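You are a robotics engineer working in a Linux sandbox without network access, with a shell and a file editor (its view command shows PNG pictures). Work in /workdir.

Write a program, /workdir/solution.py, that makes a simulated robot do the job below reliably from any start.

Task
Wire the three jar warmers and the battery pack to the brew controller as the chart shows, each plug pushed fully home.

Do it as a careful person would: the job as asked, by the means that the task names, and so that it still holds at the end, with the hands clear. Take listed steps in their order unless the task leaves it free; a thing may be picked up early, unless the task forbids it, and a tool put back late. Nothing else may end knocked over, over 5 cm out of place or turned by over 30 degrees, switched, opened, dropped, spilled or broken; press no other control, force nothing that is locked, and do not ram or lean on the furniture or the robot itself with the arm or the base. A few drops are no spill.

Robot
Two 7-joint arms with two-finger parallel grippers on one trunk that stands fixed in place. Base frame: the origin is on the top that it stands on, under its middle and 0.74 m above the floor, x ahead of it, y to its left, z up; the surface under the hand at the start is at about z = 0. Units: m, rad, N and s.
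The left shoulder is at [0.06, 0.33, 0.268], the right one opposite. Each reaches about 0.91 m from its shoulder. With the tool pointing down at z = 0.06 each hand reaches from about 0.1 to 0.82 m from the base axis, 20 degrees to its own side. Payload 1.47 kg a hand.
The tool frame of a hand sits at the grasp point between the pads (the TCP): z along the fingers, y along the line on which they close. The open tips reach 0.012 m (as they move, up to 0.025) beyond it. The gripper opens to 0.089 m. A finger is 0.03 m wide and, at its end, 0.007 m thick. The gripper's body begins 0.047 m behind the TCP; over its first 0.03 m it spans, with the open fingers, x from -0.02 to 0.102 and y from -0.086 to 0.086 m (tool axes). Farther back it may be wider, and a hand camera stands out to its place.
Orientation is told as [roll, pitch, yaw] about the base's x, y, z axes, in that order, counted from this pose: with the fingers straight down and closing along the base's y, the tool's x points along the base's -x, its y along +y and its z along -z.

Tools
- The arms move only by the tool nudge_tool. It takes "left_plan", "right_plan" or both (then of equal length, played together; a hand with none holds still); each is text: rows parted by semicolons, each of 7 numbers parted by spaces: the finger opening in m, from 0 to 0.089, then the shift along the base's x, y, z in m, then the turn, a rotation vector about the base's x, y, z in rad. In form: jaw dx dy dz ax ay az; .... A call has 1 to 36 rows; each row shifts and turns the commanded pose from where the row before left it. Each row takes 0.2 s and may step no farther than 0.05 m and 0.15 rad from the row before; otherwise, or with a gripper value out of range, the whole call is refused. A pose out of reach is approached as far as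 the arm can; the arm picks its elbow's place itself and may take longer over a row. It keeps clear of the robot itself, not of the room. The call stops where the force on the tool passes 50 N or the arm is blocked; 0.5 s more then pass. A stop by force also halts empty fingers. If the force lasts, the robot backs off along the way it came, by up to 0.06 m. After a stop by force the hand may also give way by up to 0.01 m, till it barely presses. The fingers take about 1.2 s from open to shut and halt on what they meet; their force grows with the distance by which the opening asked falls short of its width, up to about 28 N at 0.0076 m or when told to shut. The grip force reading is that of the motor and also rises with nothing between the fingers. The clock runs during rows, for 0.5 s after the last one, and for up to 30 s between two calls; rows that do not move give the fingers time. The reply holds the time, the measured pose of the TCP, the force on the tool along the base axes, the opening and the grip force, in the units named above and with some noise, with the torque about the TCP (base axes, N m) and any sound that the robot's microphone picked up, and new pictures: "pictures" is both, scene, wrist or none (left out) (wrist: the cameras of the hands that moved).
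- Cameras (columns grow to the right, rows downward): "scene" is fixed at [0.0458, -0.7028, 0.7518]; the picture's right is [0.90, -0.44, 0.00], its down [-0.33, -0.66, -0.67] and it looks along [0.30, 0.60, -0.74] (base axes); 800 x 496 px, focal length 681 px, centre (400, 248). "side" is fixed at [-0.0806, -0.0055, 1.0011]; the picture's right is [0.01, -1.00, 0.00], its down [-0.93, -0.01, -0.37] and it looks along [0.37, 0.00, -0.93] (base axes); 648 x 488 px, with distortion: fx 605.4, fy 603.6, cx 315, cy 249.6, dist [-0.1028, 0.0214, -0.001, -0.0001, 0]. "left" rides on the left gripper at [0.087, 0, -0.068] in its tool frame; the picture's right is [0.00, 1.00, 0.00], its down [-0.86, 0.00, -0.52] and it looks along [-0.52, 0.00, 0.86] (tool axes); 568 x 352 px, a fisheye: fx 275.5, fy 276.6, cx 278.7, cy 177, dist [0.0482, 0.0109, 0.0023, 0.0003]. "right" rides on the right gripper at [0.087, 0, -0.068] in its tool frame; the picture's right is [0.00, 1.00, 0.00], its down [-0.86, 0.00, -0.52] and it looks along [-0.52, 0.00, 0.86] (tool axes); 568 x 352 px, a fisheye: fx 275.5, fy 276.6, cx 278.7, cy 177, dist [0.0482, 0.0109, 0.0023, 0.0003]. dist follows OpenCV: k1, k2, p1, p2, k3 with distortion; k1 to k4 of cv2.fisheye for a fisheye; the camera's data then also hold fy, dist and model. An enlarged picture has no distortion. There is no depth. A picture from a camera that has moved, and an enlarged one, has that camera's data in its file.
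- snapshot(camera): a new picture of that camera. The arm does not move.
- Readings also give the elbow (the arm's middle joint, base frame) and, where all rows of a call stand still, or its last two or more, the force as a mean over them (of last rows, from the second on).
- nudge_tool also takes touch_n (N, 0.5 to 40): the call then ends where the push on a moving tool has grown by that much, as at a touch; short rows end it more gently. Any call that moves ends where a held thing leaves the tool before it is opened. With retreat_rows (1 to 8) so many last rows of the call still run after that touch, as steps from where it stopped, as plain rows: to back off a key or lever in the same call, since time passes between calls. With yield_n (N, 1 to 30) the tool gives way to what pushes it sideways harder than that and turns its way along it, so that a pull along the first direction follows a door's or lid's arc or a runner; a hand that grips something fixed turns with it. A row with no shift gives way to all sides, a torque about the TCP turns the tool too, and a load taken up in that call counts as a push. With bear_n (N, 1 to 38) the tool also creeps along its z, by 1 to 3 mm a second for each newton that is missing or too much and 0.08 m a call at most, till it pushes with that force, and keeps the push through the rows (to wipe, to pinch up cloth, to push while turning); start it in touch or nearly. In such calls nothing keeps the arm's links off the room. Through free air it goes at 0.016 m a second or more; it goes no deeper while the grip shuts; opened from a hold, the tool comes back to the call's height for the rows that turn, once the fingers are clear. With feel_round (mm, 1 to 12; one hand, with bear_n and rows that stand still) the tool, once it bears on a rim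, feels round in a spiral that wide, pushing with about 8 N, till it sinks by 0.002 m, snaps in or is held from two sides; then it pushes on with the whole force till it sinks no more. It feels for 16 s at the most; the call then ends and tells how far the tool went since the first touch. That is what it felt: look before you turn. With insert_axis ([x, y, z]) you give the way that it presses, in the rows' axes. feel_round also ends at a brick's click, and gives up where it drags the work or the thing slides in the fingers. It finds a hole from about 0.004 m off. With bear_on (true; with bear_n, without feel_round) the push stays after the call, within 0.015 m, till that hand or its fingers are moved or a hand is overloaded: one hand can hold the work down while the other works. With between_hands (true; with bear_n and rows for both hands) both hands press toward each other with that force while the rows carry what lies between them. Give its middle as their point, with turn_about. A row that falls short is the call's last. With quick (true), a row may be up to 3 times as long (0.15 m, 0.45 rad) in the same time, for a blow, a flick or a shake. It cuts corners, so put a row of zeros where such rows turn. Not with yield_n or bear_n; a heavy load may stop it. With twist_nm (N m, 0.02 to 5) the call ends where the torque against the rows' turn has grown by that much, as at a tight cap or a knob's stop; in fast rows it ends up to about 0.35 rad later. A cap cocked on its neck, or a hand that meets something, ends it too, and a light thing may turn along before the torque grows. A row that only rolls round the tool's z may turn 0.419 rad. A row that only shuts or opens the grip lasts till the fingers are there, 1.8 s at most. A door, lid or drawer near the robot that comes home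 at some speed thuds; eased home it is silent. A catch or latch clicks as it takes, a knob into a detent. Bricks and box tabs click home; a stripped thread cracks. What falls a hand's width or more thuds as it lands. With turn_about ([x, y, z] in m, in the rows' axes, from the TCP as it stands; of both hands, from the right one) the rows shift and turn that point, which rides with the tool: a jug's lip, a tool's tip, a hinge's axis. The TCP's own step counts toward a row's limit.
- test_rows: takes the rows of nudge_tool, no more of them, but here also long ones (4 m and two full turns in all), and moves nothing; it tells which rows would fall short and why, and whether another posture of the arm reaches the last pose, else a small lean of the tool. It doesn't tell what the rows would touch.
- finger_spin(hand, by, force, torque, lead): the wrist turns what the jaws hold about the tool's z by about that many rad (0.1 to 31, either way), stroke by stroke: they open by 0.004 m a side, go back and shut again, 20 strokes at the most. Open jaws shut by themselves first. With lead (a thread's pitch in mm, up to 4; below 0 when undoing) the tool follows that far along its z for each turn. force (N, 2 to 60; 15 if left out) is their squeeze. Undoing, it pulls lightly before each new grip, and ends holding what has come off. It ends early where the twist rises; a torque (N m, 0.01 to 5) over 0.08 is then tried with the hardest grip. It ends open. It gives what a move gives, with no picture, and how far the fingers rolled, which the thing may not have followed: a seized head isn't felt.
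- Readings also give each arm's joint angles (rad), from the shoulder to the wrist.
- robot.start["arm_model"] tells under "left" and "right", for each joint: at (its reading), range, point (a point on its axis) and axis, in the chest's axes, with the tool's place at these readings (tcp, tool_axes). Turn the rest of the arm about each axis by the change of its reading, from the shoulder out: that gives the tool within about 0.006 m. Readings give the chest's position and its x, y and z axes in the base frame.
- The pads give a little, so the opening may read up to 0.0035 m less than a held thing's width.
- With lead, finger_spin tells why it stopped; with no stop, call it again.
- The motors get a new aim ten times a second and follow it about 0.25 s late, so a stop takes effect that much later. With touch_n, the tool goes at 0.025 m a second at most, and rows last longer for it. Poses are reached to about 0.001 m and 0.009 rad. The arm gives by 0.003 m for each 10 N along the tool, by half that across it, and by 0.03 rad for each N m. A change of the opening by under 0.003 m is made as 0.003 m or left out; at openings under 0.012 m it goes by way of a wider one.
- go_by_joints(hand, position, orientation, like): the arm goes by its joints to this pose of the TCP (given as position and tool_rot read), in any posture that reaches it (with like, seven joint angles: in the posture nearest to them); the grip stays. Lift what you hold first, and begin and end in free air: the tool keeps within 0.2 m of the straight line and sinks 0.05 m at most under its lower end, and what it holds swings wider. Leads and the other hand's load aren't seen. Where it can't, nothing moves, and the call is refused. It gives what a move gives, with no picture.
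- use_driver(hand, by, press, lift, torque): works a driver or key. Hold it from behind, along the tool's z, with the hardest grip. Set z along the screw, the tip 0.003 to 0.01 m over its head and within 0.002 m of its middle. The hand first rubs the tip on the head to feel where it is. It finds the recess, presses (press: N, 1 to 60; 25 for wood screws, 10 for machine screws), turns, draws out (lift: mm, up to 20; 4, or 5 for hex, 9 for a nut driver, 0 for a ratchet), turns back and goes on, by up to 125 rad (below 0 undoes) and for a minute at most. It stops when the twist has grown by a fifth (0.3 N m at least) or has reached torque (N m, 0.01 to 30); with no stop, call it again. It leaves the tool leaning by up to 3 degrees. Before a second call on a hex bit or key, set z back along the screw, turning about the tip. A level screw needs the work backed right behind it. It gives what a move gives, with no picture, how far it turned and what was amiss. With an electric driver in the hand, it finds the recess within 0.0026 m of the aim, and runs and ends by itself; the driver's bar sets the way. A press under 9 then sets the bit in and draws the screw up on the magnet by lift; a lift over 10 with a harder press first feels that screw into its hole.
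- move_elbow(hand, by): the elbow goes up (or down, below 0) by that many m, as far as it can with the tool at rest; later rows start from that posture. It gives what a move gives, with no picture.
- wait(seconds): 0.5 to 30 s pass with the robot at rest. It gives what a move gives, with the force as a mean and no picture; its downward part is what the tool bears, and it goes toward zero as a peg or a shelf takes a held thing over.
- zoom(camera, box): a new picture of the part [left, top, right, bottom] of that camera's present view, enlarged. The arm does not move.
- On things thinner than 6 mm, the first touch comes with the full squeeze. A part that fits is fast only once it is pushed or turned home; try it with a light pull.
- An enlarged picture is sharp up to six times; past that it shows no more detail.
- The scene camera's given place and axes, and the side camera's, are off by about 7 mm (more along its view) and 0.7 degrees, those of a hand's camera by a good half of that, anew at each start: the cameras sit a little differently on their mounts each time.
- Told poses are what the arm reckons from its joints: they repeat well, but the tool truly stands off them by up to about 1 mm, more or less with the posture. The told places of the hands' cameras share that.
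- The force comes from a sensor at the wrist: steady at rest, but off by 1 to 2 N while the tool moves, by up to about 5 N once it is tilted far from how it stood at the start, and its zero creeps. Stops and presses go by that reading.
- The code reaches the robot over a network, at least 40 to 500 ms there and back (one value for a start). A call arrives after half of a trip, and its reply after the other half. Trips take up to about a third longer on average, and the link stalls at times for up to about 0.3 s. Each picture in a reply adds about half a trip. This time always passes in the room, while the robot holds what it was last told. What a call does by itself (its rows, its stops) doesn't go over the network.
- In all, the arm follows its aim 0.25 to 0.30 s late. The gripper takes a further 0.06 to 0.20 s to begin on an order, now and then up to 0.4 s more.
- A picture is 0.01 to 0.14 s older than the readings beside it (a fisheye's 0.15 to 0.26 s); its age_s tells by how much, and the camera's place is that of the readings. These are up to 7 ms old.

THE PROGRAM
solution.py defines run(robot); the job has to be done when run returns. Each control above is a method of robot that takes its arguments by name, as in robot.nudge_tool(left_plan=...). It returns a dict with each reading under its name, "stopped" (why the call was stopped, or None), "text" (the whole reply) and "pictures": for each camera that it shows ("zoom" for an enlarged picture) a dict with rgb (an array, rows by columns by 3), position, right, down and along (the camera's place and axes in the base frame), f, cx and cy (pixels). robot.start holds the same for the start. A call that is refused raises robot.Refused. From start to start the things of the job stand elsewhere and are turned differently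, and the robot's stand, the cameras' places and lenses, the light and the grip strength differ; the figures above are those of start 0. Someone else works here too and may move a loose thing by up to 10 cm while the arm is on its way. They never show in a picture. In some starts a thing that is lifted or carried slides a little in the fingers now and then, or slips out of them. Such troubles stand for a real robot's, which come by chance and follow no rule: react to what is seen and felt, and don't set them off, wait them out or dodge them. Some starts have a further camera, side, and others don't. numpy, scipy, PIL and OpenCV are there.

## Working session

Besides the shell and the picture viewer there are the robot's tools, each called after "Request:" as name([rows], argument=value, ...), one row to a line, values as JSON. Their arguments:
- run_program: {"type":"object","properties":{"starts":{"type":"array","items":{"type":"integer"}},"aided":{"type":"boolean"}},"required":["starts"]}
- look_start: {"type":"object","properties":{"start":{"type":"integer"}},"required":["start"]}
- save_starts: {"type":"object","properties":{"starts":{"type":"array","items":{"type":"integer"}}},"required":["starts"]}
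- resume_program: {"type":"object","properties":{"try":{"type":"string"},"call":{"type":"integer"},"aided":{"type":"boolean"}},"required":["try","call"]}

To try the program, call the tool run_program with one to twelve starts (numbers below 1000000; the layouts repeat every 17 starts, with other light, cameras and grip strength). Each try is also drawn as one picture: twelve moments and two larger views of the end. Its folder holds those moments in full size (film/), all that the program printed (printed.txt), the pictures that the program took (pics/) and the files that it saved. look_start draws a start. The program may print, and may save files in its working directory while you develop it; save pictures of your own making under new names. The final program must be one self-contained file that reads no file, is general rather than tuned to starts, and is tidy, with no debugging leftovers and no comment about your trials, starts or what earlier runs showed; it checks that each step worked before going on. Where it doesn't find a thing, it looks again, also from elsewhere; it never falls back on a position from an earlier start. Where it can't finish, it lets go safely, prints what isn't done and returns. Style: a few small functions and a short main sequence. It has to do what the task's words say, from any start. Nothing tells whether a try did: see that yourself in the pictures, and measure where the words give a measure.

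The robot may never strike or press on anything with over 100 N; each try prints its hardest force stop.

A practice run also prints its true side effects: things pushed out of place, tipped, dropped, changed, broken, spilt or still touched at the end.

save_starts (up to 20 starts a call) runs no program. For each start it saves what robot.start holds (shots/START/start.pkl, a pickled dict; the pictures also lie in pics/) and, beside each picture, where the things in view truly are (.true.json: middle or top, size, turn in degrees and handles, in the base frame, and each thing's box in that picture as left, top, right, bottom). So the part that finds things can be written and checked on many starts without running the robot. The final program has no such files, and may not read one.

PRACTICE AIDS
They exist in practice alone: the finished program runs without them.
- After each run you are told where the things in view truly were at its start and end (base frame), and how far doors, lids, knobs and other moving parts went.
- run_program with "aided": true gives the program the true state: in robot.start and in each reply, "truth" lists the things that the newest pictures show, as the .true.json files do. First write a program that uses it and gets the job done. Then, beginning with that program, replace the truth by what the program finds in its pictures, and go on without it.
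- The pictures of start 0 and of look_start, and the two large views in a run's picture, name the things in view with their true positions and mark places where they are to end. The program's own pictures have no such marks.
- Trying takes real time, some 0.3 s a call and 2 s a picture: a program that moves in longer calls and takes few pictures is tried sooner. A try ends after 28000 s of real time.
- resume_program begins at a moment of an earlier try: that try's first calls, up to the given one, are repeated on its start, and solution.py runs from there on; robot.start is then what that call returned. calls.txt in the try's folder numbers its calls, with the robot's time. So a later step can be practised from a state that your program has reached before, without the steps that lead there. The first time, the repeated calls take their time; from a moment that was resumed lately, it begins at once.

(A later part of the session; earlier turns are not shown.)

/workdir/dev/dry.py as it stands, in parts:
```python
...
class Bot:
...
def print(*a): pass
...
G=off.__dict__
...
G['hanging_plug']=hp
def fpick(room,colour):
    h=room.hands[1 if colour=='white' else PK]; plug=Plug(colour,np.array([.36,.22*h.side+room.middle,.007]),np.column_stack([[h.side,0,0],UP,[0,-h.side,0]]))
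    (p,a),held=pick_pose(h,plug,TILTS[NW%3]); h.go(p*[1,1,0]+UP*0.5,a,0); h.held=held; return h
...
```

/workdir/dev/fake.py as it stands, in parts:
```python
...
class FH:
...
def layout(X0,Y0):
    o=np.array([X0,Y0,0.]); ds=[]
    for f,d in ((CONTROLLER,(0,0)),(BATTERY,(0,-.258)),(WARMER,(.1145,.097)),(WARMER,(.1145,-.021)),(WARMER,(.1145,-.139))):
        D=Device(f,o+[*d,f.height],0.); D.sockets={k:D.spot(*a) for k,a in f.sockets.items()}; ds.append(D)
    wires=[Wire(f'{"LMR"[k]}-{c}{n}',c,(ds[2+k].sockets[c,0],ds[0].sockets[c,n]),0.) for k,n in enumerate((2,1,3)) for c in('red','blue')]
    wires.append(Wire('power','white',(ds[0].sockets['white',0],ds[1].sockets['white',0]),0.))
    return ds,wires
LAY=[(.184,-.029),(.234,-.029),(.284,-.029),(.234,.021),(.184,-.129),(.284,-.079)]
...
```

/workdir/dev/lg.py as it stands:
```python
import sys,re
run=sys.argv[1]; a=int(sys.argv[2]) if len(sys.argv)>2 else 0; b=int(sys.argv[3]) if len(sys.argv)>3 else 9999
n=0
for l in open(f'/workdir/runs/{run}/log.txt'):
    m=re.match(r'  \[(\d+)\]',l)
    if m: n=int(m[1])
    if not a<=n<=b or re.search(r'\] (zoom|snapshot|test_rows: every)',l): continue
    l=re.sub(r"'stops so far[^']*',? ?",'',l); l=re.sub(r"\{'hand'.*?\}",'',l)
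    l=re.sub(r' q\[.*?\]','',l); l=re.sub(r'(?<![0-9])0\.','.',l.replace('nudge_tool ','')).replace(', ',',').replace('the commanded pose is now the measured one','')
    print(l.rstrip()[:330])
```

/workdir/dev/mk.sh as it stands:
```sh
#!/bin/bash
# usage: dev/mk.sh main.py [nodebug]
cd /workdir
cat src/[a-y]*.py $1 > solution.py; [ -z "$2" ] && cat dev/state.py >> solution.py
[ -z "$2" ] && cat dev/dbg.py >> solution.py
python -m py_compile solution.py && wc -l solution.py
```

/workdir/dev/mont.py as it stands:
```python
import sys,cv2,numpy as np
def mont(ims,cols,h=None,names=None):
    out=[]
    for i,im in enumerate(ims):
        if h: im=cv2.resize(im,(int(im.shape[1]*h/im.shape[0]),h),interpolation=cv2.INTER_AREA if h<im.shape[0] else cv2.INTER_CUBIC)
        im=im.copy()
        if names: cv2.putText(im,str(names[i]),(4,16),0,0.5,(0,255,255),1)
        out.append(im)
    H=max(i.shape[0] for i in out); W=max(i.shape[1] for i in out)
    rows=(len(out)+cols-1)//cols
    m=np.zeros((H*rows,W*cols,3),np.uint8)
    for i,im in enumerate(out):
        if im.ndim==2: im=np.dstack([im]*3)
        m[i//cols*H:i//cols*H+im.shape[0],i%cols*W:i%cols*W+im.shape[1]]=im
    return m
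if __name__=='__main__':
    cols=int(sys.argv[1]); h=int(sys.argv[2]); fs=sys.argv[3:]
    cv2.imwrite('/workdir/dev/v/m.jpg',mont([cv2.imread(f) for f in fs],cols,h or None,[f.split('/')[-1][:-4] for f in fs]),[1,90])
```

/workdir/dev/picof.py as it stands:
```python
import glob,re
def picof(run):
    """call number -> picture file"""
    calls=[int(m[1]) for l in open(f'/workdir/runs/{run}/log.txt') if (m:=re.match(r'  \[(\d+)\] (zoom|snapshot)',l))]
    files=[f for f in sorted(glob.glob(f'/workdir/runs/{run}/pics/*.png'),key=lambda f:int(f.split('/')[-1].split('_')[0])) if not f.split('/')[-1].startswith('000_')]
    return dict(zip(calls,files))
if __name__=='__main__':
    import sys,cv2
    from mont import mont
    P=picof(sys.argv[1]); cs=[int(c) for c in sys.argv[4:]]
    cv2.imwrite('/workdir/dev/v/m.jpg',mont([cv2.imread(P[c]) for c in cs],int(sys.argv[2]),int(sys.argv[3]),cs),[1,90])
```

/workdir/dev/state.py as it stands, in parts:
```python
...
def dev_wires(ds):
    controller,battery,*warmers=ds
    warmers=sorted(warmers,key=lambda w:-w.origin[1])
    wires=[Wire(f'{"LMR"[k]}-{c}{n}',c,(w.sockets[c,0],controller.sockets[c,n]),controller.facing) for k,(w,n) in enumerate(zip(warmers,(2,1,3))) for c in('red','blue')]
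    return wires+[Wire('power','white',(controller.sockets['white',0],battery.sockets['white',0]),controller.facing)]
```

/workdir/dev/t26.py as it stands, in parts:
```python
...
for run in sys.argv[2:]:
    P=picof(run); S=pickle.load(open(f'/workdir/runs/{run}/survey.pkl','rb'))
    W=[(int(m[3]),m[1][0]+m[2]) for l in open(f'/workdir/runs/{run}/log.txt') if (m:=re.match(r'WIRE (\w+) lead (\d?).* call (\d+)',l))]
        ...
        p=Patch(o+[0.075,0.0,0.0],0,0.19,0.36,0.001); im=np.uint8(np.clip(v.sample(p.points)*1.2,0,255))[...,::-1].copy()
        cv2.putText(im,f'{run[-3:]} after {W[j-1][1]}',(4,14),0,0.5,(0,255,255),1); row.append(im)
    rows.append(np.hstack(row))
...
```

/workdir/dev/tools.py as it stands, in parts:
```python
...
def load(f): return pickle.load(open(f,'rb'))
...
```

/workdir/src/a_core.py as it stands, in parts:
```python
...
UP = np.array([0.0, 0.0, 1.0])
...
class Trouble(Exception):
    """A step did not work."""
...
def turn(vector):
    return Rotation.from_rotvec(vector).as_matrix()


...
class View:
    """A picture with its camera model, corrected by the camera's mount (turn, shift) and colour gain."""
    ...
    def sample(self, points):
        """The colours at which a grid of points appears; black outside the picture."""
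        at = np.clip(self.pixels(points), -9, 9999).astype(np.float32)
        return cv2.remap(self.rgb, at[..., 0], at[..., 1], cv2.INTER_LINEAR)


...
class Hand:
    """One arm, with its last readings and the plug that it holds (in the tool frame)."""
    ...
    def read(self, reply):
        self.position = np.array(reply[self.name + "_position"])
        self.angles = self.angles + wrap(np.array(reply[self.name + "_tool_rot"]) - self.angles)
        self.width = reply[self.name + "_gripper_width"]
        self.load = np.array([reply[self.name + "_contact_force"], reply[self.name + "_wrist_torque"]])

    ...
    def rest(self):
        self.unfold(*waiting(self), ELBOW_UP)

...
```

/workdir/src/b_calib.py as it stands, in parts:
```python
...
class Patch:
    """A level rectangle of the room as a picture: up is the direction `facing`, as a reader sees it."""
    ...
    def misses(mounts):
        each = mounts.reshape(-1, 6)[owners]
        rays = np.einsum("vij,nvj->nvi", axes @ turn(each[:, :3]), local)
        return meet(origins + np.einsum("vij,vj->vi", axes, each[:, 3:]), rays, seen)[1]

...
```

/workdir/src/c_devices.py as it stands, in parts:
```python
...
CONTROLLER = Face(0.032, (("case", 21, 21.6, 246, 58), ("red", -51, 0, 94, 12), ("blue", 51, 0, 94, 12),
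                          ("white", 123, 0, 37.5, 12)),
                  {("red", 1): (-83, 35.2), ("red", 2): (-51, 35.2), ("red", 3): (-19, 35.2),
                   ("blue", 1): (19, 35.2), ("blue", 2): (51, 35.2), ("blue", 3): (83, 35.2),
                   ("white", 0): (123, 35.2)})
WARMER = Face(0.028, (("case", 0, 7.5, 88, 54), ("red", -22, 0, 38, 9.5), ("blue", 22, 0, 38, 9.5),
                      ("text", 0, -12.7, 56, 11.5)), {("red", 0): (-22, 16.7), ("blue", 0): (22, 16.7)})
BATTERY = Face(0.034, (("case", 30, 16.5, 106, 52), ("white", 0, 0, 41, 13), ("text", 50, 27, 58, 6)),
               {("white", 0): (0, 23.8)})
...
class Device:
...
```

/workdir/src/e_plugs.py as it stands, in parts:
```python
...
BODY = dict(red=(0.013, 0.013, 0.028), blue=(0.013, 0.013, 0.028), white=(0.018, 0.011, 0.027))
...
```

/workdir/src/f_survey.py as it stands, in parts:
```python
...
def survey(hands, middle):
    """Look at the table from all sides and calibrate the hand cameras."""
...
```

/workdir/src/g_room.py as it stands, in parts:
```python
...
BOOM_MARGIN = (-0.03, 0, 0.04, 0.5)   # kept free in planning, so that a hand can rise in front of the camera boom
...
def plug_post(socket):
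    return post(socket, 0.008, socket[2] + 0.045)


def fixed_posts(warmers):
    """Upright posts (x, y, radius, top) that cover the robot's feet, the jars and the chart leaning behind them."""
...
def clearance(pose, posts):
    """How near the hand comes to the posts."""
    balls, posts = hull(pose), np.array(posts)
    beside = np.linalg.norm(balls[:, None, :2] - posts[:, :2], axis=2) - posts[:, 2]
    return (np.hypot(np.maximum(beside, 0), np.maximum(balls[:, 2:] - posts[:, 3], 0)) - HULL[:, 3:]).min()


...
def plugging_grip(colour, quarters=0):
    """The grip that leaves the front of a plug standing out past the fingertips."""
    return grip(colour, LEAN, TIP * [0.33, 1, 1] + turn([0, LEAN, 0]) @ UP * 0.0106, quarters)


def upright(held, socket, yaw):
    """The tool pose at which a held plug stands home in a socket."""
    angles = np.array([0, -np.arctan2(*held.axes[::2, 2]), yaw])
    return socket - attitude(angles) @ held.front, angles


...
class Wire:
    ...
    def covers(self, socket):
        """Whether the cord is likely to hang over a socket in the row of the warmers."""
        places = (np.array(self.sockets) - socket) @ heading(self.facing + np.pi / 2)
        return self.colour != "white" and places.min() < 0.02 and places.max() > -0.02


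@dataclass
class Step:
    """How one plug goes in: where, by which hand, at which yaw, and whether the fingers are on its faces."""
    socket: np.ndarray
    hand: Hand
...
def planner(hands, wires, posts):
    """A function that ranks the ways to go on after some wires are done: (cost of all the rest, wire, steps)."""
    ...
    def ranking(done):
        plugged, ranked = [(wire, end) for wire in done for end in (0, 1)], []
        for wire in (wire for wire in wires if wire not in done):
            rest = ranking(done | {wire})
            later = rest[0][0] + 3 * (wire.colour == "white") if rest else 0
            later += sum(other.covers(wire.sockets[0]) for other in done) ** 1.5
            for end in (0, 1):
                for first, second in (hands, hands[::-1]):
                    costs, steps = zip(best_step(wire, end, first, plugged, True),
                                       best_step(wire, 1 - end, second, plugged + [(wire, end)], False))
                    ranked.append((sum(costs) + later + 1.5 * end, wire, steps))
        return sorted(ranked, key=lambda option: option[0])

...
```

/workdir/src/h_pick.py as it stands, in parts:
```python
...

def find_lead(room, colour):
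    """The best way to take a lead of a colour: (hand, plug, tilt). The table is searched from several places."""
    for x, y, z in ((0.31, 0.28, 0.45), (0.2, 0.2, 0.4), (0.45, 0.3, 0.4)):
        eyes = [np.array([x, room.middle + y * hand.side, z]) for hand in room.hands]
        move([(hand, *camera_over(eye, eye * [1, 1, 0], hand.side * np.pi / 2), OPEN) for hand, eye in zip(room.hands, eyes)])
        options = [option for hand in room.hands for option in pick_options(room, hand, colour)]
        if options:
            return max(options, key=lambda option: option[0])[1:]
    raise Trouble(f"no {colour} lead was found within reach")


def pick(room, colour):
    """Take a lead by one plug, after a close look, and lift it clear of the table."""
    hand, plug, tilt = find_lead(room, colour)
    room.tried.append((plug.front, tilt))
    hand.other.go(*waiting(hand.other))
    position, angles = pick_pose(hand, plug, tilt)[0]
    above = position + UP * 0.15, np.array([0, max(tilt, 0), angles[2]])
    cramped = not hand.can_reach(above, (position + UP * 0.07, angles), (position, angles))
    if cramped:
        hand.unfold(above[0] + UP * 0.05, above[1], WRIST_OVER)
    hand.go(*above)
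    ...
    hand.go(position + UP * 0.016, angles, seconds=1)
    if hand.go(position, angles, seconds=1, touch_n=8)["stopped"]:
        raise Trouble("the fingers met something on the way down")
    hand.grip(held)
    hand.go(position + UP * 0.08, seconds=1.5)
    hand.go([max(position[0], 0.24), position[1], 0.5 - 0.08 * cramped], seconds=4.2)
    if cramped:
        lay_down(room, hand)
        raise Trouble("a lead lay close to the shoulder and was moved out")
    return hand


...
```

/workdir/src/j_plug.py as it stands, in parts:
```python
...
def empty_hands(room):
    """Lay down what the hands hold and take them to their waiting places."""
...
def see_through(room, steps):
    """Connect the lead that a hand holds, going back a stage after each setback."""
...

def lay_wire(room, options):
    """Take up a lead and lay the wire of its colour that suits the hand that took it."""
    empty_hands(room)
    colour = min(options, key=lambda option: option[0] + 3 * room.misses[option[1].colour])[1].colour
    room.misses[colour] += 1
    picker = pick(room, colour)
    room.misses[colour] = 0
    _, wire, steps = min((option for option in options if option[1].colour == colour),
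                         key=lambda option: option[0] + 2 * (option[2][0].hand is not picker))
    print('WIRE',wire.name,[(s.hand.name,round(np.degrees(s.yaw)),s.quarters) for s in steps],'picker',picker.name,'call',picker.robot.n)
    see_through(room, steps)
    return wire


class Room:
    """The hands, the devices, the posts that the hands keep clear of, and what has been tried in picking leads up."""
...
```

View /workdir/dev/v/m.jpg

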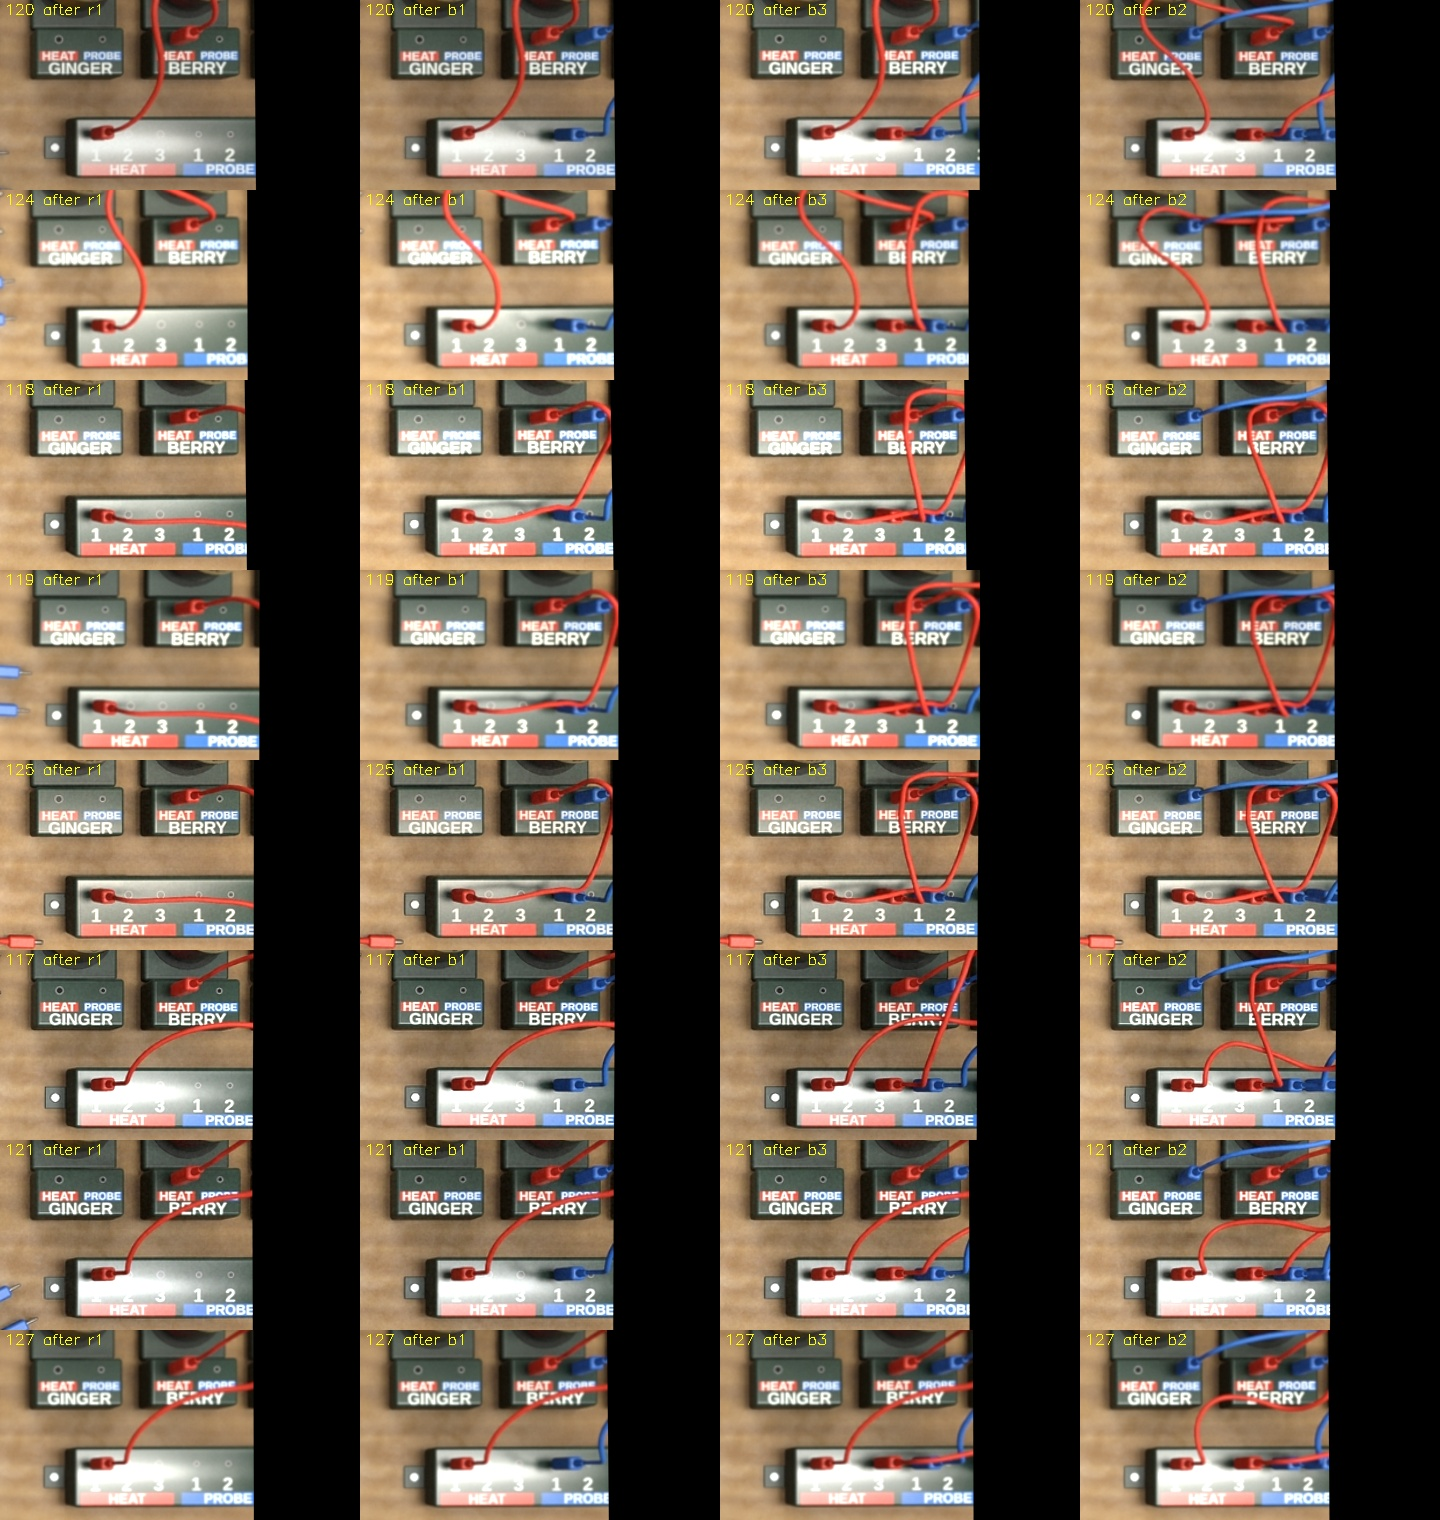

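```bash
cd /workdir/dev && sed -e '/^for X0,Y0 in/,$d' dry.py > /tmp/dryhead.py && cat /tmp/dryhead.py - > t27.py <<'E'
G['print']=lambda *a:None
X0,Y0=LAY[1]
for k in range(6):
  for f in (0,1):
    bot=Bot(); bot.mute=1; hands=[Hand(bot,'left'),Hand(bot,'right')]; bot.hands=hands; hands[0].other,hands[1].other=hands[::-1]
    ds,wires=layout(X0,Y0); room=Room(hands,ds); bot.posts=list(room.posts); w=wires[k]; PK=f; NW=0
    for h in hands: h.rest()
    lay_wire(room,[(0,w,[Step(w.sockets[0],hands[f],0,0),Step(w.sockets[1],hands[1-f],0,0)])])
    d=w.sockets[1]-w.sockets[0]
    builtins.print(w.name,hands[f].name,'T',round(np.degrees(bot.tw)),'dy',round(d[1],3),'slant',round(np.degrees(np.arctan2(d[1],-d[0]))))
E
python t27.py x; cat > t28.py <<'E'
import sys,re,json,pickle
from off import *
from picof import picof
ims=[]
for run in sys.argv[1:]:
    P=picof(run); S=pickle.load(open(f'/workdir/runs/{run}/survey.pkl','rb'))
    W=[(int(m[4]),m[1][0]+m[2]+m[3].upper()) for l in open(f'/workdir/runs/{run}/log.txt') if (m:=re.match(r"WIRE (\w+) lead (\d?).*?\('(\w).* call (\d+)",l))]
    c=[c for c in P if '_zoom' in P[c]][-2]
    d=json.load(open(P[c][:-4]+'.json')); d['rgb']=cv2.imread(P[c])[...,::-1]
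    v=View(d,S['mounts'][0],S['gains'][0]); o=S['devices'][0][0]
    p=Patch(o+[0.12,-0.02,0.0],0,0.34,0.48,0.001); im=np.uint8(np.clip(v.sample(p.points)*1.2,0,255))[...,::-1].copy()
    cv2.putText(im,f'{run[-3:]} '+' '.join(w[1] for w in W),(4,14),0,0.5,(0,255,255),1); ims.append(im)
cv2.imwrite('/workdir/dev/v/m.jpg',np.vstack([np.hstack(ims[i:i+3]) for i in range(0,len(ims),3)]))
E
python t28.py 032_start117 032_start121 032_start127 032_start118 032_start119 032_start125 032_start116 032_start123 032_start126
```

```text
L-red2 left T -158 dy -0.068 slant -35
L-red2 right T 17 dy -0.068 slant -35
L-blue2 left T -193 dy -0.126 slant -53
L-blue2 right T -18 dy -0.126 slant -53
M-red1 left T -7 dy 0.082 slant 41
M-red1 right T 169 dy 0.082 slant 41
M-blue1 left T -60 dy 0.024 slant 14
M-blue1 right T 116 dy 0.024 slant 14
R-red3 left T 22 dy 0.136 slant 55
R-red3 right T 197 dy 0.136 slant 55
R-blue3 left T -10 dy 0.078 slant 39
R-blue3 right T 166 dy 0.078 slant 39
```

View /workdir/dev/v/m.jpg

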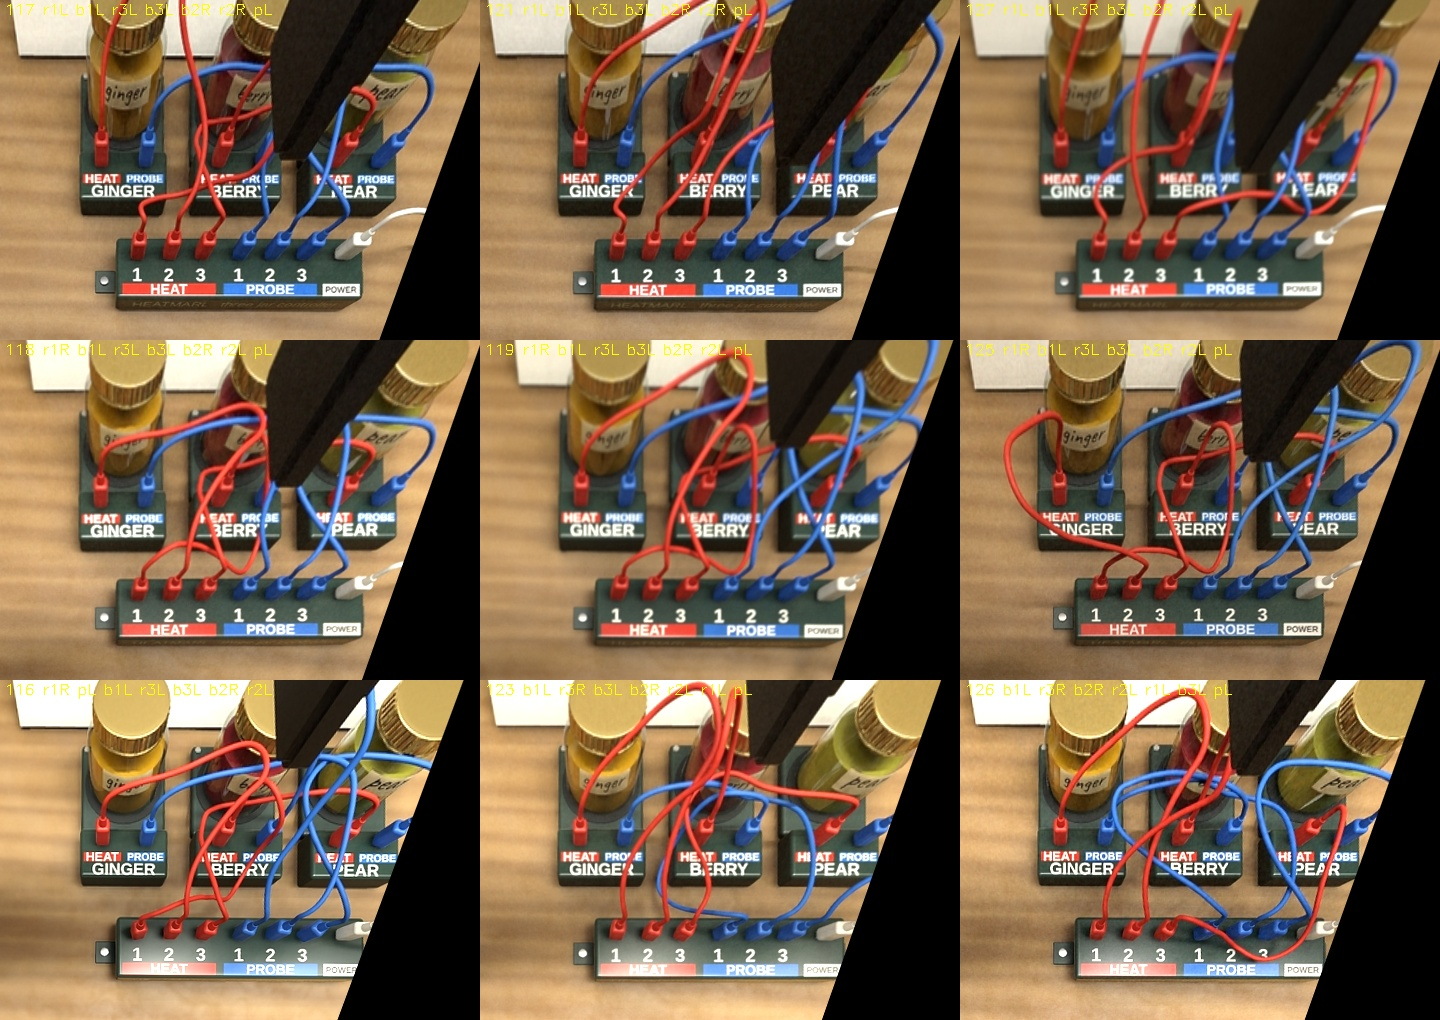

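```bash
cd /workdir && python - <<'E'
p='/workdir/src/g_room.py'; s=open(p).read()
s=s.replace('''        return self.colour != "white" and places.min() < 0.02 and places.max() > -0.02
''','''        return self.colour != "white" and places.min() < 0.02 and places.max() > -0.02

    def twist(self, first):
        """The twist left in the cord if this hand plugs in first. A twisted cord sags over other sockets."""
        back, left, _ = (self.sockets[0] - self.sockets[1]) @ turn(UP * self.facing)
        return abs(2 * np.arctan2(left, back) + first.side * np.pi / 2) * (self.colour != "white")
''')
s=s.replace("ranked.append((sum(costs) + later + 1.5 * end, wire, steps))","ranked.append((sum(costs) + later + 1.5 * end + 2 * wire.twist(first), wire, steps))")
open(p,'w').write(s)
p='/workdir/src/j_plug.py'; s=open(p).read()
s=s.replace("option[0] + 2 * (option[2][0].hand is not picker)","option[0] + (option[2][0].hand is not picker)")
open(p,'w').write(s)
E
cd dev && python dry.py 012345 2>&1 | grep -v "sight_plug\|change_places" | cut -c1-130; python lg.py 034_start120 205 212 | cut -c1-170;  python lg.py 034_start120 226 230 | cut -c1-170
```

```text
LAYOUT 0.184 -0.029
  M-blue1 [('left', 0, 0), ('right', 10, 0)] picker left call 0 3
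  R-red3 [('left', 0, 0), ('right', -30, 0)] picker right call 0 146
     carry:51 gap (0.112, 'wrist', 'upper') cord 0.293 room 0.036 sv 0.019  T 52
     slip_out:56 gap (0.086, 'camera', 'finger') cord 0.253 room 0.026 sv 0.029  T 29
     carry:55 gap (0.14, 'upper', 'wrist') cord 0.241 room 0.005 sv 0.066  T -22
  R-blue3 [('left', 0, 0), ('right', -10, 0)] picker left call 0 340
  L-blue2 [('right', 0, 0), ('left', 0, 0)] picker right call 0 482
  L-red2 [('right', 0, 0), ('left', -15, 0)] picker left call 0 625
     carry:51 gap (0.132, 'finger', 'wrist') cord 0.241 room 0.039 sv 0.039  T -52
     slip_out:56 gap (0.072, 'finger', 'camera') cord 0.253 room 0.027 sv 0.034  T -29
     carry:54 gap (0.261, 'hand', 'upper') cord 0.207 room 0.006 sv 0.100  T 15
     carry:55 gap (0.262, 'hand', 'upper') cord 0.207 room 0.001 sv 0.075  T 15
     ph:88 gap (0.287, 'hand', 'upper') cord 0.167 room 0.005 sv 0.073  T 2
  M-red1 [('left', 0, 0), ('right', -5, 0)] picker right call 0 822
     carry:54 gap (0.151, 'upper', 'wrist') cord 0.213 room 0.003 sv 0.055  T -25
     carry:55 gap (0.152, 'upper', 'wrist') cord 0.213 room 0.002 sv 0.044  T -25
     withdraw:68 gap (0.151, 'upper', 'wrist') cord 0.000 room 0.017 sv 0.022  T -12
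  power [('left', 0, 0), ('right', -180, 0)] picker right call 0 1017
     carry:51 gap (0.072, 'wrist', 'upper') cord 0.241 room 0.006 sv 0.067  T -39
     ph:88 gap (0.068, 'wrist', 'upper') cord 0.253 room 0.005 sv 0.115  T -62
     release:131 gap (0.068, 'wrist', 'upper') cord 0.253 room 0.006 sv 0.118  T -62
     let_go:118 gap (0.067, 'wrist', 'upper') cord 0.253 room 0.006 sv 0.106  T -62
LAYOUT 0.234 -0.029
  M-red1 [('left', 0, 0), ('right', 0, 0)] picker left call 0 3
  M-blue1 [('left', 0, 0), ('right', 0, 0)] picker right call 0 145
     carry:51 gap (0.107, 'wrist', 'finger') cord 0.237 room 0.039 sv 0.015  T 56
     slip_out:56 gap (0.072, 'camera', 'finger') cord 0.253 room 0.027 sv 0.022  T 29
  R-red3 [('left', 0, 0), ('right', 0, 0)] picker left call 0 341
  L-blue2 [('right', 5, 0), ('left', 0, 0)] picker right call 0 483
  R-blue3 [('left', 0, 0), ('right', -10, 0)] picker left call 0 627
     withdraw:82 gap (0.097, 'finger', 'finger') cord 0.253 room 0.058 sv 0.037  T 29
  L-red2 [('right', 0, 0), ('left', 0, 0)] picker right call 0 768
     carry:55 gap (0.24, 'wrist', 'upper') cord 0.207 room 0.003 sv 0.057  T 30
  power [('left', 0, 0), ('right', -180, 0)] picker right call 0 910
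LAYOUT 0.284 -0.029
  M-red1 [('left', 0, 0), ('right', 0, 0)] picker left call 0 3
     carry:51 gap (0.127, 'wrist', 'finger') cord 0.241 room 0.039 sv 0.033  T 52
     slip_out:56 gap (0.072, 'camera', 'finger') cord 0.253 room 0.027 sv 0.022  T 29
  M-blue1 [('left', 0, 0), ('right', 0, 0)] picker right call 0 145
  R-red3 [('left', 0, 0), ('right', 0, 0)] picker left call 0 341
  L-blue2 [('right', 0, 0), ('left', 0, 0)] picker right call 0 483
     carry:51 gap (0.132, 'finger', 'wrist') cord 0.237 room 0.039 sv 0.032  T -56
     slip_out:56 gap (0.072, 'finger', 'camera') cord 0.253 room 0.027 sv 0.017  T -29
  L-red2 [('right', 0, 0), ('left', 0, 0)] picker left call 0 626
     slip_out:56 gap (0.072, 'finger', 'camera') cord 0.253 room 0.027 sv 0.037  T -29
     ph:88 gap (0.247, 'wrist', 'upper') cord 0.167 room 0.064 sv 0.024  T 17
     let_go:118 gap (0.249, 'wrist', 'upper') cord 0.000 room 0.077 sv 0.017  T 17
  R-blue3 [('left', 0, 0), ('right', -5, 0)] picker right call 0 822
     carry:51 gap (0.104, 'wrist', 'upper') cord 0.293 room 0.074 sv 0.034  T 56
     withdraw:82 gap (0.075, 'wrist', 'upper') cord 0.253 room 0.058 sv 0.023  T 29
  power [('left', 0, 0), ('right', -180, 0)] picker right call 0 1017
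LAYOUT 0.234 0.021
  M-red1 [('left', 0, 0), ('right', 0, 0)] picker left call 0 3
  M-blue1 [('left', 0, 0), ('right', 0, 0)] picker right call 0 145
     slip_out:56 gap (0.072, 'camera', 'finger') cord 0.253 room 0.027 sv 0.039  T 29
     carry:55 gap (0.203, 'upper', 'wrist') cord 0.196 room 0.007 sv 0.018  T -52
     ph:88 gap (0.21, 'upper', 'wrist') cord 0.152 room 0.016 sv 0.029  T -60
     let_go:118 gap (0.218, 'upper', 'wrist') cord 0.000 room 0.026 sv 0.030  T -60
  R-red3 [('left', 0, 0), ('right', 0, 0)] picker left call 0 341
  L-blue2 [('right', 5, 0), ('left', 0, 0)] picker right call 0 484
     carry:51 gap (0.135, 'finger', 'camera') cord 0.236 room 0.040 sv 0.038  T -55
     slip_out:56 gap (0.074, 'finger', 'camera') cord 0.252 room 0.028 sv 0.022  T -24
  L-red2 [('right', 0, 0), ('left', 0, 0)] picker left call 0 627
     carry:51 gap (0.116, 'finger', 'wrist') cord 0.293 room 0.070 sv 0.026  T -52
     withdraw:82 gap (0.082, 'finger', 'finger') cord 0.253 room 0.058 sv 0.022  T -29
  R-blue3 [('left', 0, 0), ('right', 0, 0)] picker right call 0 822
     carry:51 gap (0.116, 'wrist', 'finger') cord 0.293 room 0.071 sv 0.023  T 56
     withdraw:82 gap (0.082, 'finger', 'finger') cord 0.253 room 0.058 sv 0.023  T 29
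  power [('left', 0, 0), ('right', -180, 0)] picker right call 0 1018
LAYOUT 0.184 -0.129
  power [('left', 270, 1), ('right', -180, 0)] picker right call 0 2
  M-red1 [('left', 0, 0), ('right', 10, 0)] picker right call 0 173
     carry:51 gap (0.116, 'wrist', 'finger') cord 0.293 room 0.052 sv 0.028  T 52
     slip_out:56 gap (0.072, 'camera', 'finger') cord 0.253 room 0.027 sv 0.014  T 29
     withdraw:82 gap (0.077, 'finger', 'finger') cord 0.253 room 0.048 sv 0.014  T 29
  R-blue3 [('left', -30, 0), ('right', -45, 0)] picker left call 0 370
  M-blue1 [('left', 0, 0), ('right', -20, 0)] picker right call 0 511
     carry:51 gap (0.093, 'wrist', 'upper') cord 0.293 room 0.017 sv 0.013  T 56
     slip_out:56 gap (0.078, 'wrist', 'upper') cord 0.253 room 0.024 sv 0.033  T 29
  L-blue2 [('right', 5, 0), ('left', -10, 0)] picker left call 0 706
     carry:54 gap (0.062, 'hand', 'upper') cord 0.238 room -0.002 sv 0.101  T -9
  L-red2 [('right', 0, 0), ('left', 0, 0)] picker right call 0 903
  R-red3 [('left', -10, 0), ('right', -10, 0)] picker left call 0 1047
     carry:51 gap (0.082, 'wrist', 'upper') cord 0.293 room 0.010 sv 0.027  T 39
     ph:88 gap (0.03, 'wrist', 'upper') cord 0.251 room 0.003 sv 0.106  T 20
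     release:131 gap (0.03, 'wrist', 'upper') cord 0.251 room 0.003 sv 0.106  T 20
     let_go:118 gap (0.028, 'wrist', 'upper') cord 0.251 room 0.003 sv 0.103  T 20
     slip_out:56 gap (0.049, 'wrist', 'upper') cord 0.251 room 0.015 sv 0.035  T 20
LAYOUT 0.284 -0.079
  M-red1 [('left', 0, 0), ('right', 0, 0)] picker left call 0 3
     carry:51 gap (0.119, 'wrist', 'finger') cord 0.293 room 0.120 sv 0.035  T 52
     carry:51 gap (0.111, 'wrist', 'finger') cord 0.241 room 0.039 sv 0.015  T 52
     slip_out:56 gap (0.072, 'camera', 'finger') cord 0.253 room 0.027 sv 0.029  T 29
  M-blue1 [('left', 0, 0), ('right', 0, 0)] picker right call 0 145
     carry:51 gap (0.116, 'wrist', 'finger') cord 0.293 room 0.118 sv 0.039  T 56
     withdraw:82 gap (0.084, 'finger', 'finger') cord 0.253 room 0.100 sv 0.027  T 29
  R-red3 [('left', 0, 0), ('right', 0, 0)] picker left call 0 342
  R-blue3 [('left', 0, 0), ('right', -20, 0)] picker right call 0 484
     carry:51 gap (0.073, 'wrist', 'upper') cord 0.293 room 0.045 sv 0.034  T 56
  L-blue2 [('right', 0, 0), ('left', 0, 0)] picker left call 0 678
     carry:51 gap (0.116, 'finger', 'wrist') cord 0.237 room 0.039 sv 0.024  T -56
     slip_out:56 gap (0.072, 'finger', 'camera') cord 0.253 room 0.027 sv 0.023  T -29
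  L-red2 [('right', 0, 0), ('left', 0, 0)] picker right call 0 874
  power [('left', 0, 0), ('right', -180, 0)] picker right call 0 1016
     carry:51 gap (0.042, 'wrist', 'upper') cord 0.240 room 0.005 sv 0.091  T -41
  [205] t=1560.5 L p[.3939,.0873,.0601] r[.009,-.847,.119] f[-2.1,-2.3,8.4] m[-.1,.01,-.12] w.0127/27.7 {'bear_n': 12,'feel_round': 12,'insert_axis': [0,0,-1]} ['the left
  felt [-.0041 -.002  -.0066] [ .009 -.847  .119] False
  [206] t=1562.2 L p[.3946,.0883,.0607] r[-.002,-.817,.089] f[-2.5,-1.2,9.6] m[.0,-.12,-.02] w.0127/27.8 {'touch_n': 25}
  pushed [-.0045 -.0021 -.0065] [-1.9 -1.6  9.2] -.061808948783036624 -.817 False
  [207] t=1563.2 L p[.3946,.0882,.0605] r[.004,-.817,.086] f[-5.6,1.4,17.2] m[.08,-.14,-.02] w.0127/27.8
  pushed [-.0045 -.002  -.0067] [-5.   1.  16.8] -.07809726854866281 -.817 False
  [208] t=1564.2 L p[.3946,.0884,.0599] r[.002,-.823,.086] f[-6.7,.8,24.6] m[.12,-.23,-.01] w.0127/28.0
  pushed [-.0043 -.0019 -.0072] [-6.1  .4 24.2] -.08853106070557382 -.8230000000000002 False
  [209] t=1565.2 L p[.3945,.0883,.0596] r[.0,-.831,.089] f[-8.3,1.9,32.1] m[.17,-.36,.0] w.0131/27.7
  pushed [-.004  -.002  -.0074] [-7.7  1.5 31.7] -.14562328913703124 -.8310000000000002 False
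  [210] t=1566.5 L p[.3942,.0881,.0592] r[-.003,-.838,.085] f[-2.9,.4,3.9] m[.06,.02,.0] w.0131/27.6  ['heard: snap','stopped in row 2 (left hand): the force on the tool 
  pushed [-.004  -.0023 -.0077] [-2.3  .   3.5] -.028154782261133503 -.838 True
  [211] t=1567.5 L p[.3941,.0881,.0591] r[-.005,-.841,.087] f[-5.6,.9,12.2] m[.09,-.02,.02] w.0131/27.9
  pushed [-.004  -.0024 -.0077] [-5.   .5 11.8] -.030347956037338062 -.8410000000000001 True
  [212] t=1568.5 L p[.3942,.0882,.0591] r[-.005,-.841,.086] f[-5.1,2.6,21.5] m[.2,-.32,.04] w.0131/28.3
  pushed [-.0039 -.0023 -.0077] [-4.5  2.2 21.1] -.1500595184277849 -.8410000000000001 True
  [226] t=1581.9 L p[.3928,.0881,.0599] r[-.003,-.848,.089] f[-6.7,1.9,20.0] m[.11,-.26,-.01] w.0131/28.1
  pushed [-.005  -.0022 -.0068] [-5.6  1.7 19.6] -.09759635074203195 -.8479999999999998 True
  [227] t=1582.9 L p[.3929,.0881,.0598] r[-.007,-.845,.094] f[-7.0,1.0,23.7] m[.09,-.34,-.01] w.0131/28.1
  pushed [-.0051 -.0023 -.007 ] [-5.9  .8 23.3] -.12792276567541797 -.8450000000000001 True
  [228] t=1583.9 L p[.3929,.0879,.0597] r[-.01,-.843,.096] f[3.6,1.7,24.7] m[.24,-.56,.34] w.0131/27.8
  pushed [-.0051 -.0026 -.0071] [ 4.7  1.5 24.3] .07555757016865283 -.8429999999999999 True
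  [229] t=1585.3 L p[.3928,.0879,.0599] r[-.012,-.838,.098] f[-1.7,.1,2.9] m[.01,.0,-.02] w.0131/28.3  ['stopped in row 2 (left hand): the force on the tool passed its li
  pushed [-.0054 -.0027 -.007 ] [-.6 -.1  2.5] .05627367423703573 -.838 True
  [230] t=1586.3 L p[.3927,.0879,.0598] r[-.014,-.843,.101] f[-5.0,1.0,11.6] m[.08,-.09,.03] w.0131/28.0
  pushed [-.0053 -.0027 -.007 ] [-3.9  .8 11.2] -.014060358997424643 -.8429999999999999 True
```

```bash
cd /workdir && python - <<'E'
p='/workdir/src/h_pick.py'; s=open(p).read()
s=s.replace('''def find_lead(room, colour):''','''def find_lead(room, colour, favoured):''')
s=s.replace("return max(options, key=lambda option: option[0])[1:]","return max(options, key=lambda option: option[0] + (option[1] is favoured))[1:]")
s=s.replace('''def pick(room, colour):
    """Take a lead by one plug, after a close look, and lift it clear of the table."""
    hand, plug, tilt = find_lead(room, colour)''','''def pick(room, colour, favoured):
    """Take a lead by one plug, with the favoured hand if it can, and lift it clear of the table."""
    hand, plug, tilt = find_lead(room, colour, favoured)''')
s=s.replace('''        raise Trouble("a lead lay close to the shoulder and was moved out")
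    return hand
''','''        raise Trouble("a lead lay close to the shoulder and was moved out")
''')
open(p,'w').write(s)
p='/workdir/src/j_plug.py'; s=open(p).read()
a=s.index('def lay_wire')
s=s[:a]+'''def lay_wire(room, options):
    """Take up a lead and lay the next wire with it. A colour that could not be picked up is put off."""
    empty_hands(room)
    _, wire, steps = min(options, key=lambda option: option[0] + 3 * room.misses[option[1].colour])
    room.misses[wire.colour] += 1
    pick(room, wire.colour, steps[0].hand)
    room.misses[wire.colour] = 0
    print('WIRE',wire.name,[(s.hand.name,round(np.degrees(s.yaw)),s.quarters) for s in steps],'picker',[h.name for h in room.hands if h.held][0],'call',room.hands[0].robot.n)
    see_through(room, steps)
    return wire
'''
open(p,'w').write(s)
p='/workdir/dev/dry.py'; s=open(p).read()
s=s.replace("def fpick(room,colour):\n    h=room.hands[1 if colour=='white' else PK]","def fpick(room,colour,fav):\n    h=room.hands[1] if colour=='white' else fav")
open(p,'w').write(s)
E
cd dev && cat > t29.py <<'E'
from off import *
from fake import FH
exec(open('state.py').read())
for d in sorted(glob.glob('/workdir/runs/032*')):
    S=pickle.load(open(d+'/survey.pkl','rb')); ds=[Device(f,*x) for f,x in zip((CONTROLLER,BATTERY,WARMER,WARMER,WARMER),S['devices'])]
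    wires=dev_wires(ds); c=ds[0]; row=c.sockets['red',1]-c.sockets['white',0]
    for w in wires: w.facing=np.arctan2(-row[0],row[1])
    P=fixed_posts(ds[2:]); rank=planner([FH(1),FH(-1)],wires,P+[BOOM_MARGIN]); done=frozenset(); out=[]
    while rank(done):
        _,w,how=rank(done)[0]; st=P+[plug_post(s) for x in done for s in x.sockets]
        out.append(w.name[2]+w.name[-1]+how[0].hand.name[0].upper()+('' if how[0].socket is w.sockets[0] else '*')+'('+','.join(f"{round(np.degrees(s.yaw))}/{round(1000*clearance(upright(plugging_grip(w.colour),s.socket,s.yaw),st))}" for s in how)+')'); done|={w}
    print(d[-3:],ds[0].origin[:2].round(2),round(rank(frozenset())[0][0],1),' '.join(out))
E
python t29.py; python dry.py 012345 2>&1 | grep -v "sight_plug\|change_places\|picker" | cut -c1-130
```

```text
116 [ 0.18 -0.13] 17.2 r1L(0/12,10/17) wrL(270/44,-180/65) b1L(0/13,-20/28) r3L(-15/11,-10/9) b3L(-20/1,-45/3) b2R(5/13,-10/2) r2R(0/12,0/2)
117 [ 0.28 -0.03] 11.9 r1L(0/12,0/86) b1L(0/13,0/48) r3L(0/12,0/8) b3L(0/13,-5/21) b2R(0/9,0/2) r2R(0/13,0/2) wrL(0/10,-180/57)
118 [ 0.23 -0.03] 11.9 r1L(0/13,0/40) b1L(0/12,0/39) r3L(0/12,0/8) b3L(0/13,-10/17) b2R(5/12,0/2) r2R(0/13,0/2) wrL(0/10,-180/57)
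119 [ 0.23 -0.03] 11.8 r1L(0/13,0/41) b1L(0/12,0/38) r3L(0/13,0/9) b3L(0/12,-10/17) b2R(5/11,0/3) r2R(0/12,0/3) wrL(0/11,-180/58)
120 [ 0.28 -0.03] 11.8 r1L(0/13,0/86) b1L(0/12,0/50) r3L(0/13,0/9) b3L(0/13,-5/21) b2R(0/8,0/2) r2R(0/13,0/3) wrL(0/11,-180/58)
121 [ 0.28 -0.08] 12.2 r1L(0/13,0/76) b1L(0/13,0/49) r3L(0/13,0/9) b3L(0/13,-20/9) b2R(-15/11,0/3) r2R(0/13,0/3) wrL(0/11,-180/58)
122 [ 0.18 -0.03] 14.6 b1L(0/12,10/19) r3L(0/13,-30/12) b3L(0/12,-10/17) b2R(0/13,0/3) r2R(0/12,-15/4) r1L(0/11,-5/3) wrL(0/4,-180/58)
123 [ 0.18 -0.03] 14.7 b1L(0/12,10/19) r3L(0/13,-30/13) b3L(0/13,-10/17) b2R(0/13,0/3) r2R(0/12,-15/4) r1L(0/11,-5/3) wrL(0/5,-180/58)
124 [ 0.23 -0.03] 11.8 r1L(0/13,0/40) b1L(0/12,0/39) r3L(0/13,0/9) b3L(0/12,-10/17) b2R(5/12,0/3) r2R(0/12,0/3) wrL(0/11,-180/58)
125 [0.23 0.02] 11.7 r1L(0/13,0/63) b1L(0/13,0/26) r3L(0/13,0/9) b3L(0/12,0/26) b2R(5/12,0/3) r2R(0/13,0/3) wrL(0/11,-180/58)
126 [ 0.18 -0.03] 14.7 b1L(0/13,10/17) r3L(0/13,-30/13) b3L(0/12,-10/17) b2R(0/13,0/3) r2R(0/13,-15/4) r1L(0/11,-5/3) wrL(0/6,-180/59)
127 [ 0.28 -0.03] 11.9 r1L(0/13,0/85) b1L(0/12,0/49) r3L(0/13,0/8) b3L(0/12,-5/21) b2R(0/9,0/2) r2R(0/13,0/2) wrL(0/10,-180/57)
Traceback (most recent call last):
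  File "/workdir/dev/dry.py", line 102, in <module>
    ds,wires=layout(X0,Y0); room=Room(hands,ds); bot.posts=list(room.posts); rank=planner(hands,wires,room.posts+[BOOM_MARGIN]); d
                                 ^^^^
NameError: name 'Room' is not defined. Did you mean: 'zooms'?
```

```bash
cd /workdir && cat >> src/j_plug.py <<'E'


class Room:
    """The hands, the devices, the posts that the hands keep clear of, and what has been tried in picking leads up."""

    def __init__(self, hands, devices):
        self.hands, self.devices = hands, devices
        self.posts = fixed_posts(devices[2:])
        self.middle = devices[0].origin[1] - 0.02
        self.tried, self.misses = [], dict.fromkeys(BODY, 0)
E
cd dev; python dry.py 012345 2>&1 | grep -v "sight_plug\|change_places" | cut -c1-130 | grep -v "picker" ; cd ..; dev/mk.sh src/z_main.py; rm -rf old/src_ctx11a; cp -r src old/src_ctx11a
```

```text
LAYOUT 0.184 -0.029
     carry:55 gap (0.14, 'upper', 'wrist') cord 0.241 room 0.005 sv 0.036  T -22
     withdraw:68 gap (0.141, 'upper', 'wrist') cord 0.000 room 0.019 sv 0.031  T -8
     carry:54 gap (0.261, 'hand', 'upper') cord 0.207 room 0.006 sv 0.097  T 15
     carry:55 gap (0.262, 'hand', 'upper') cord 0.207 room 0.001 sv 0.071  T 15
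     ph:88 gap (0.287, 'hand', 'upper') cord 0.167 room 0.005 sv 0.070  T 2
     carry:54 gap (0.151, 'upper', 'wrist') cord 0.213 room 0.003 sv 0.061  T -25
     carry:55 gap (0.152, 'upper', 'wrist') cord 0.213 room 0.002 sv 0.055  T -25
     carry:51 gap (0.072, 'wrist', 'upper') cord 0.241 room 0.006 sv 0.067  T -39
     ph:88 gap (0.068, 'wrist', 'upper') cord 0.253 room 0.005 sv 0.115  T -62
     release:131 gap (0.068, 'wrist', 'upper') cord 0.253 room 0.006 sv 0.118  T -62
     let_go:118 gap (0.067, 'wrist', 'upper') cord 0.253 room 0.006 sv 0.106  T -62
LAYOUT 0.234 -0.029
     carry:51 gap (0.094, 'wrist', 'upper') cord 0.293 room 0.038 sv 0.032  T 56
     withdraw:82 gap (0.097, 'finger', 'finger') cord 0.253 room 0.058 sv 0.023  T 29
     carry:55 gap (0.24, 'wrist', 'upper') cord 0.207 room 0.003 sv 0.057  T 30
LAYOUT 0.284 -0.029
     carry:51 gap (0.127, 'wrist', 'finger') cord 0.241 room 0.039 sv 0.033  T 52
     slip_out:56 gap (0.072, 'camera', 'finger') cord 0.253 room 0.027 sv 0.022  T 29
     ph:88 gap (0.272, 'upper', 'wrist') cord 0.153 room 0.071 sv 0.035  T -60
     release:131 gap (0.275, 'upper', 'wrist') cord 0.000 room 0.084 sv 0.035  T -60
     let_go:118 gap (0.275, 'upper', 'wrist') cord 0.000 room 0.084 sv 0.035  T -60
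     carry:51 gap (0.108, 'wrist', 'upper') cord 0.293 room 0.074 sv 0.027  T 56
     withdraw:82 gap (0.079, 'wrist', 'upper') cord 0.253 room 0.058 sv 0.015  T 29
LAYOUT 0.234 0.021
     carry:51 gap (0.119, 'wrist', 'finger') cord 0.293 room 0.071 sv 0.032  T 56
     withdraw:82 gap (0.082, 'finger', 'finger') cord 0.253 room 0.058 sv 0.023  T 29
LAYOUT 0.184 -0.129
     carry:51 gap (0.096, 'wrist', 'upper') cord 0.293 room 0.017 sv 0.039  T 56
     carry:54 gap (0.062, 'hand', 'upper') cord 0.238 room -0.002 sv 0.108  T -9
     ph:88 gap (0.03, 'wrist', 'upper') cord 0.251 room 0.003 sv 0.118  T 20
     release:131 gap (0.03, 'wrist', 'upper') cord 0.251 room 0.003 sv 0.118  T 20
     let_go:118 gap (0.028, 'wrist', 'upper') cord 0.251 room 0.003 sv 0.113  T 20
LAYOUT 0.284 -0.079
     carry:51 gap (0.119, 'wrist', 'finger') cord 0.293 room 0.120 sv 0.035  T 52
     carry:51 gap (0.111, 'wrist', 'finger') cord 0.241 room 0.039 sv 0.015  T 52
     slip_out:56 gap (0.072, 'camera', 'finger') cord 0.253 room 0.027 sv 0.029  T 29
     withdraw:82 gap (0.084, 'finger', 'finger') cord 0.253 room 0.100 sv 0.030  T 29
     carry:51 gap (0.074, 'wrist', 'upper') cord 0.293 room 0.045 sv 0.021  T 56
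     withdraw:82 gap (0.077, 'wrist', 'upper') cord 0.253 room 0.058 sv 0.009  T 29
     carry:51 gap (0.042, 'wrist', 'upper') cord 0.240 room 0.005 sv 0.091  T -41
1472 solution.py
```

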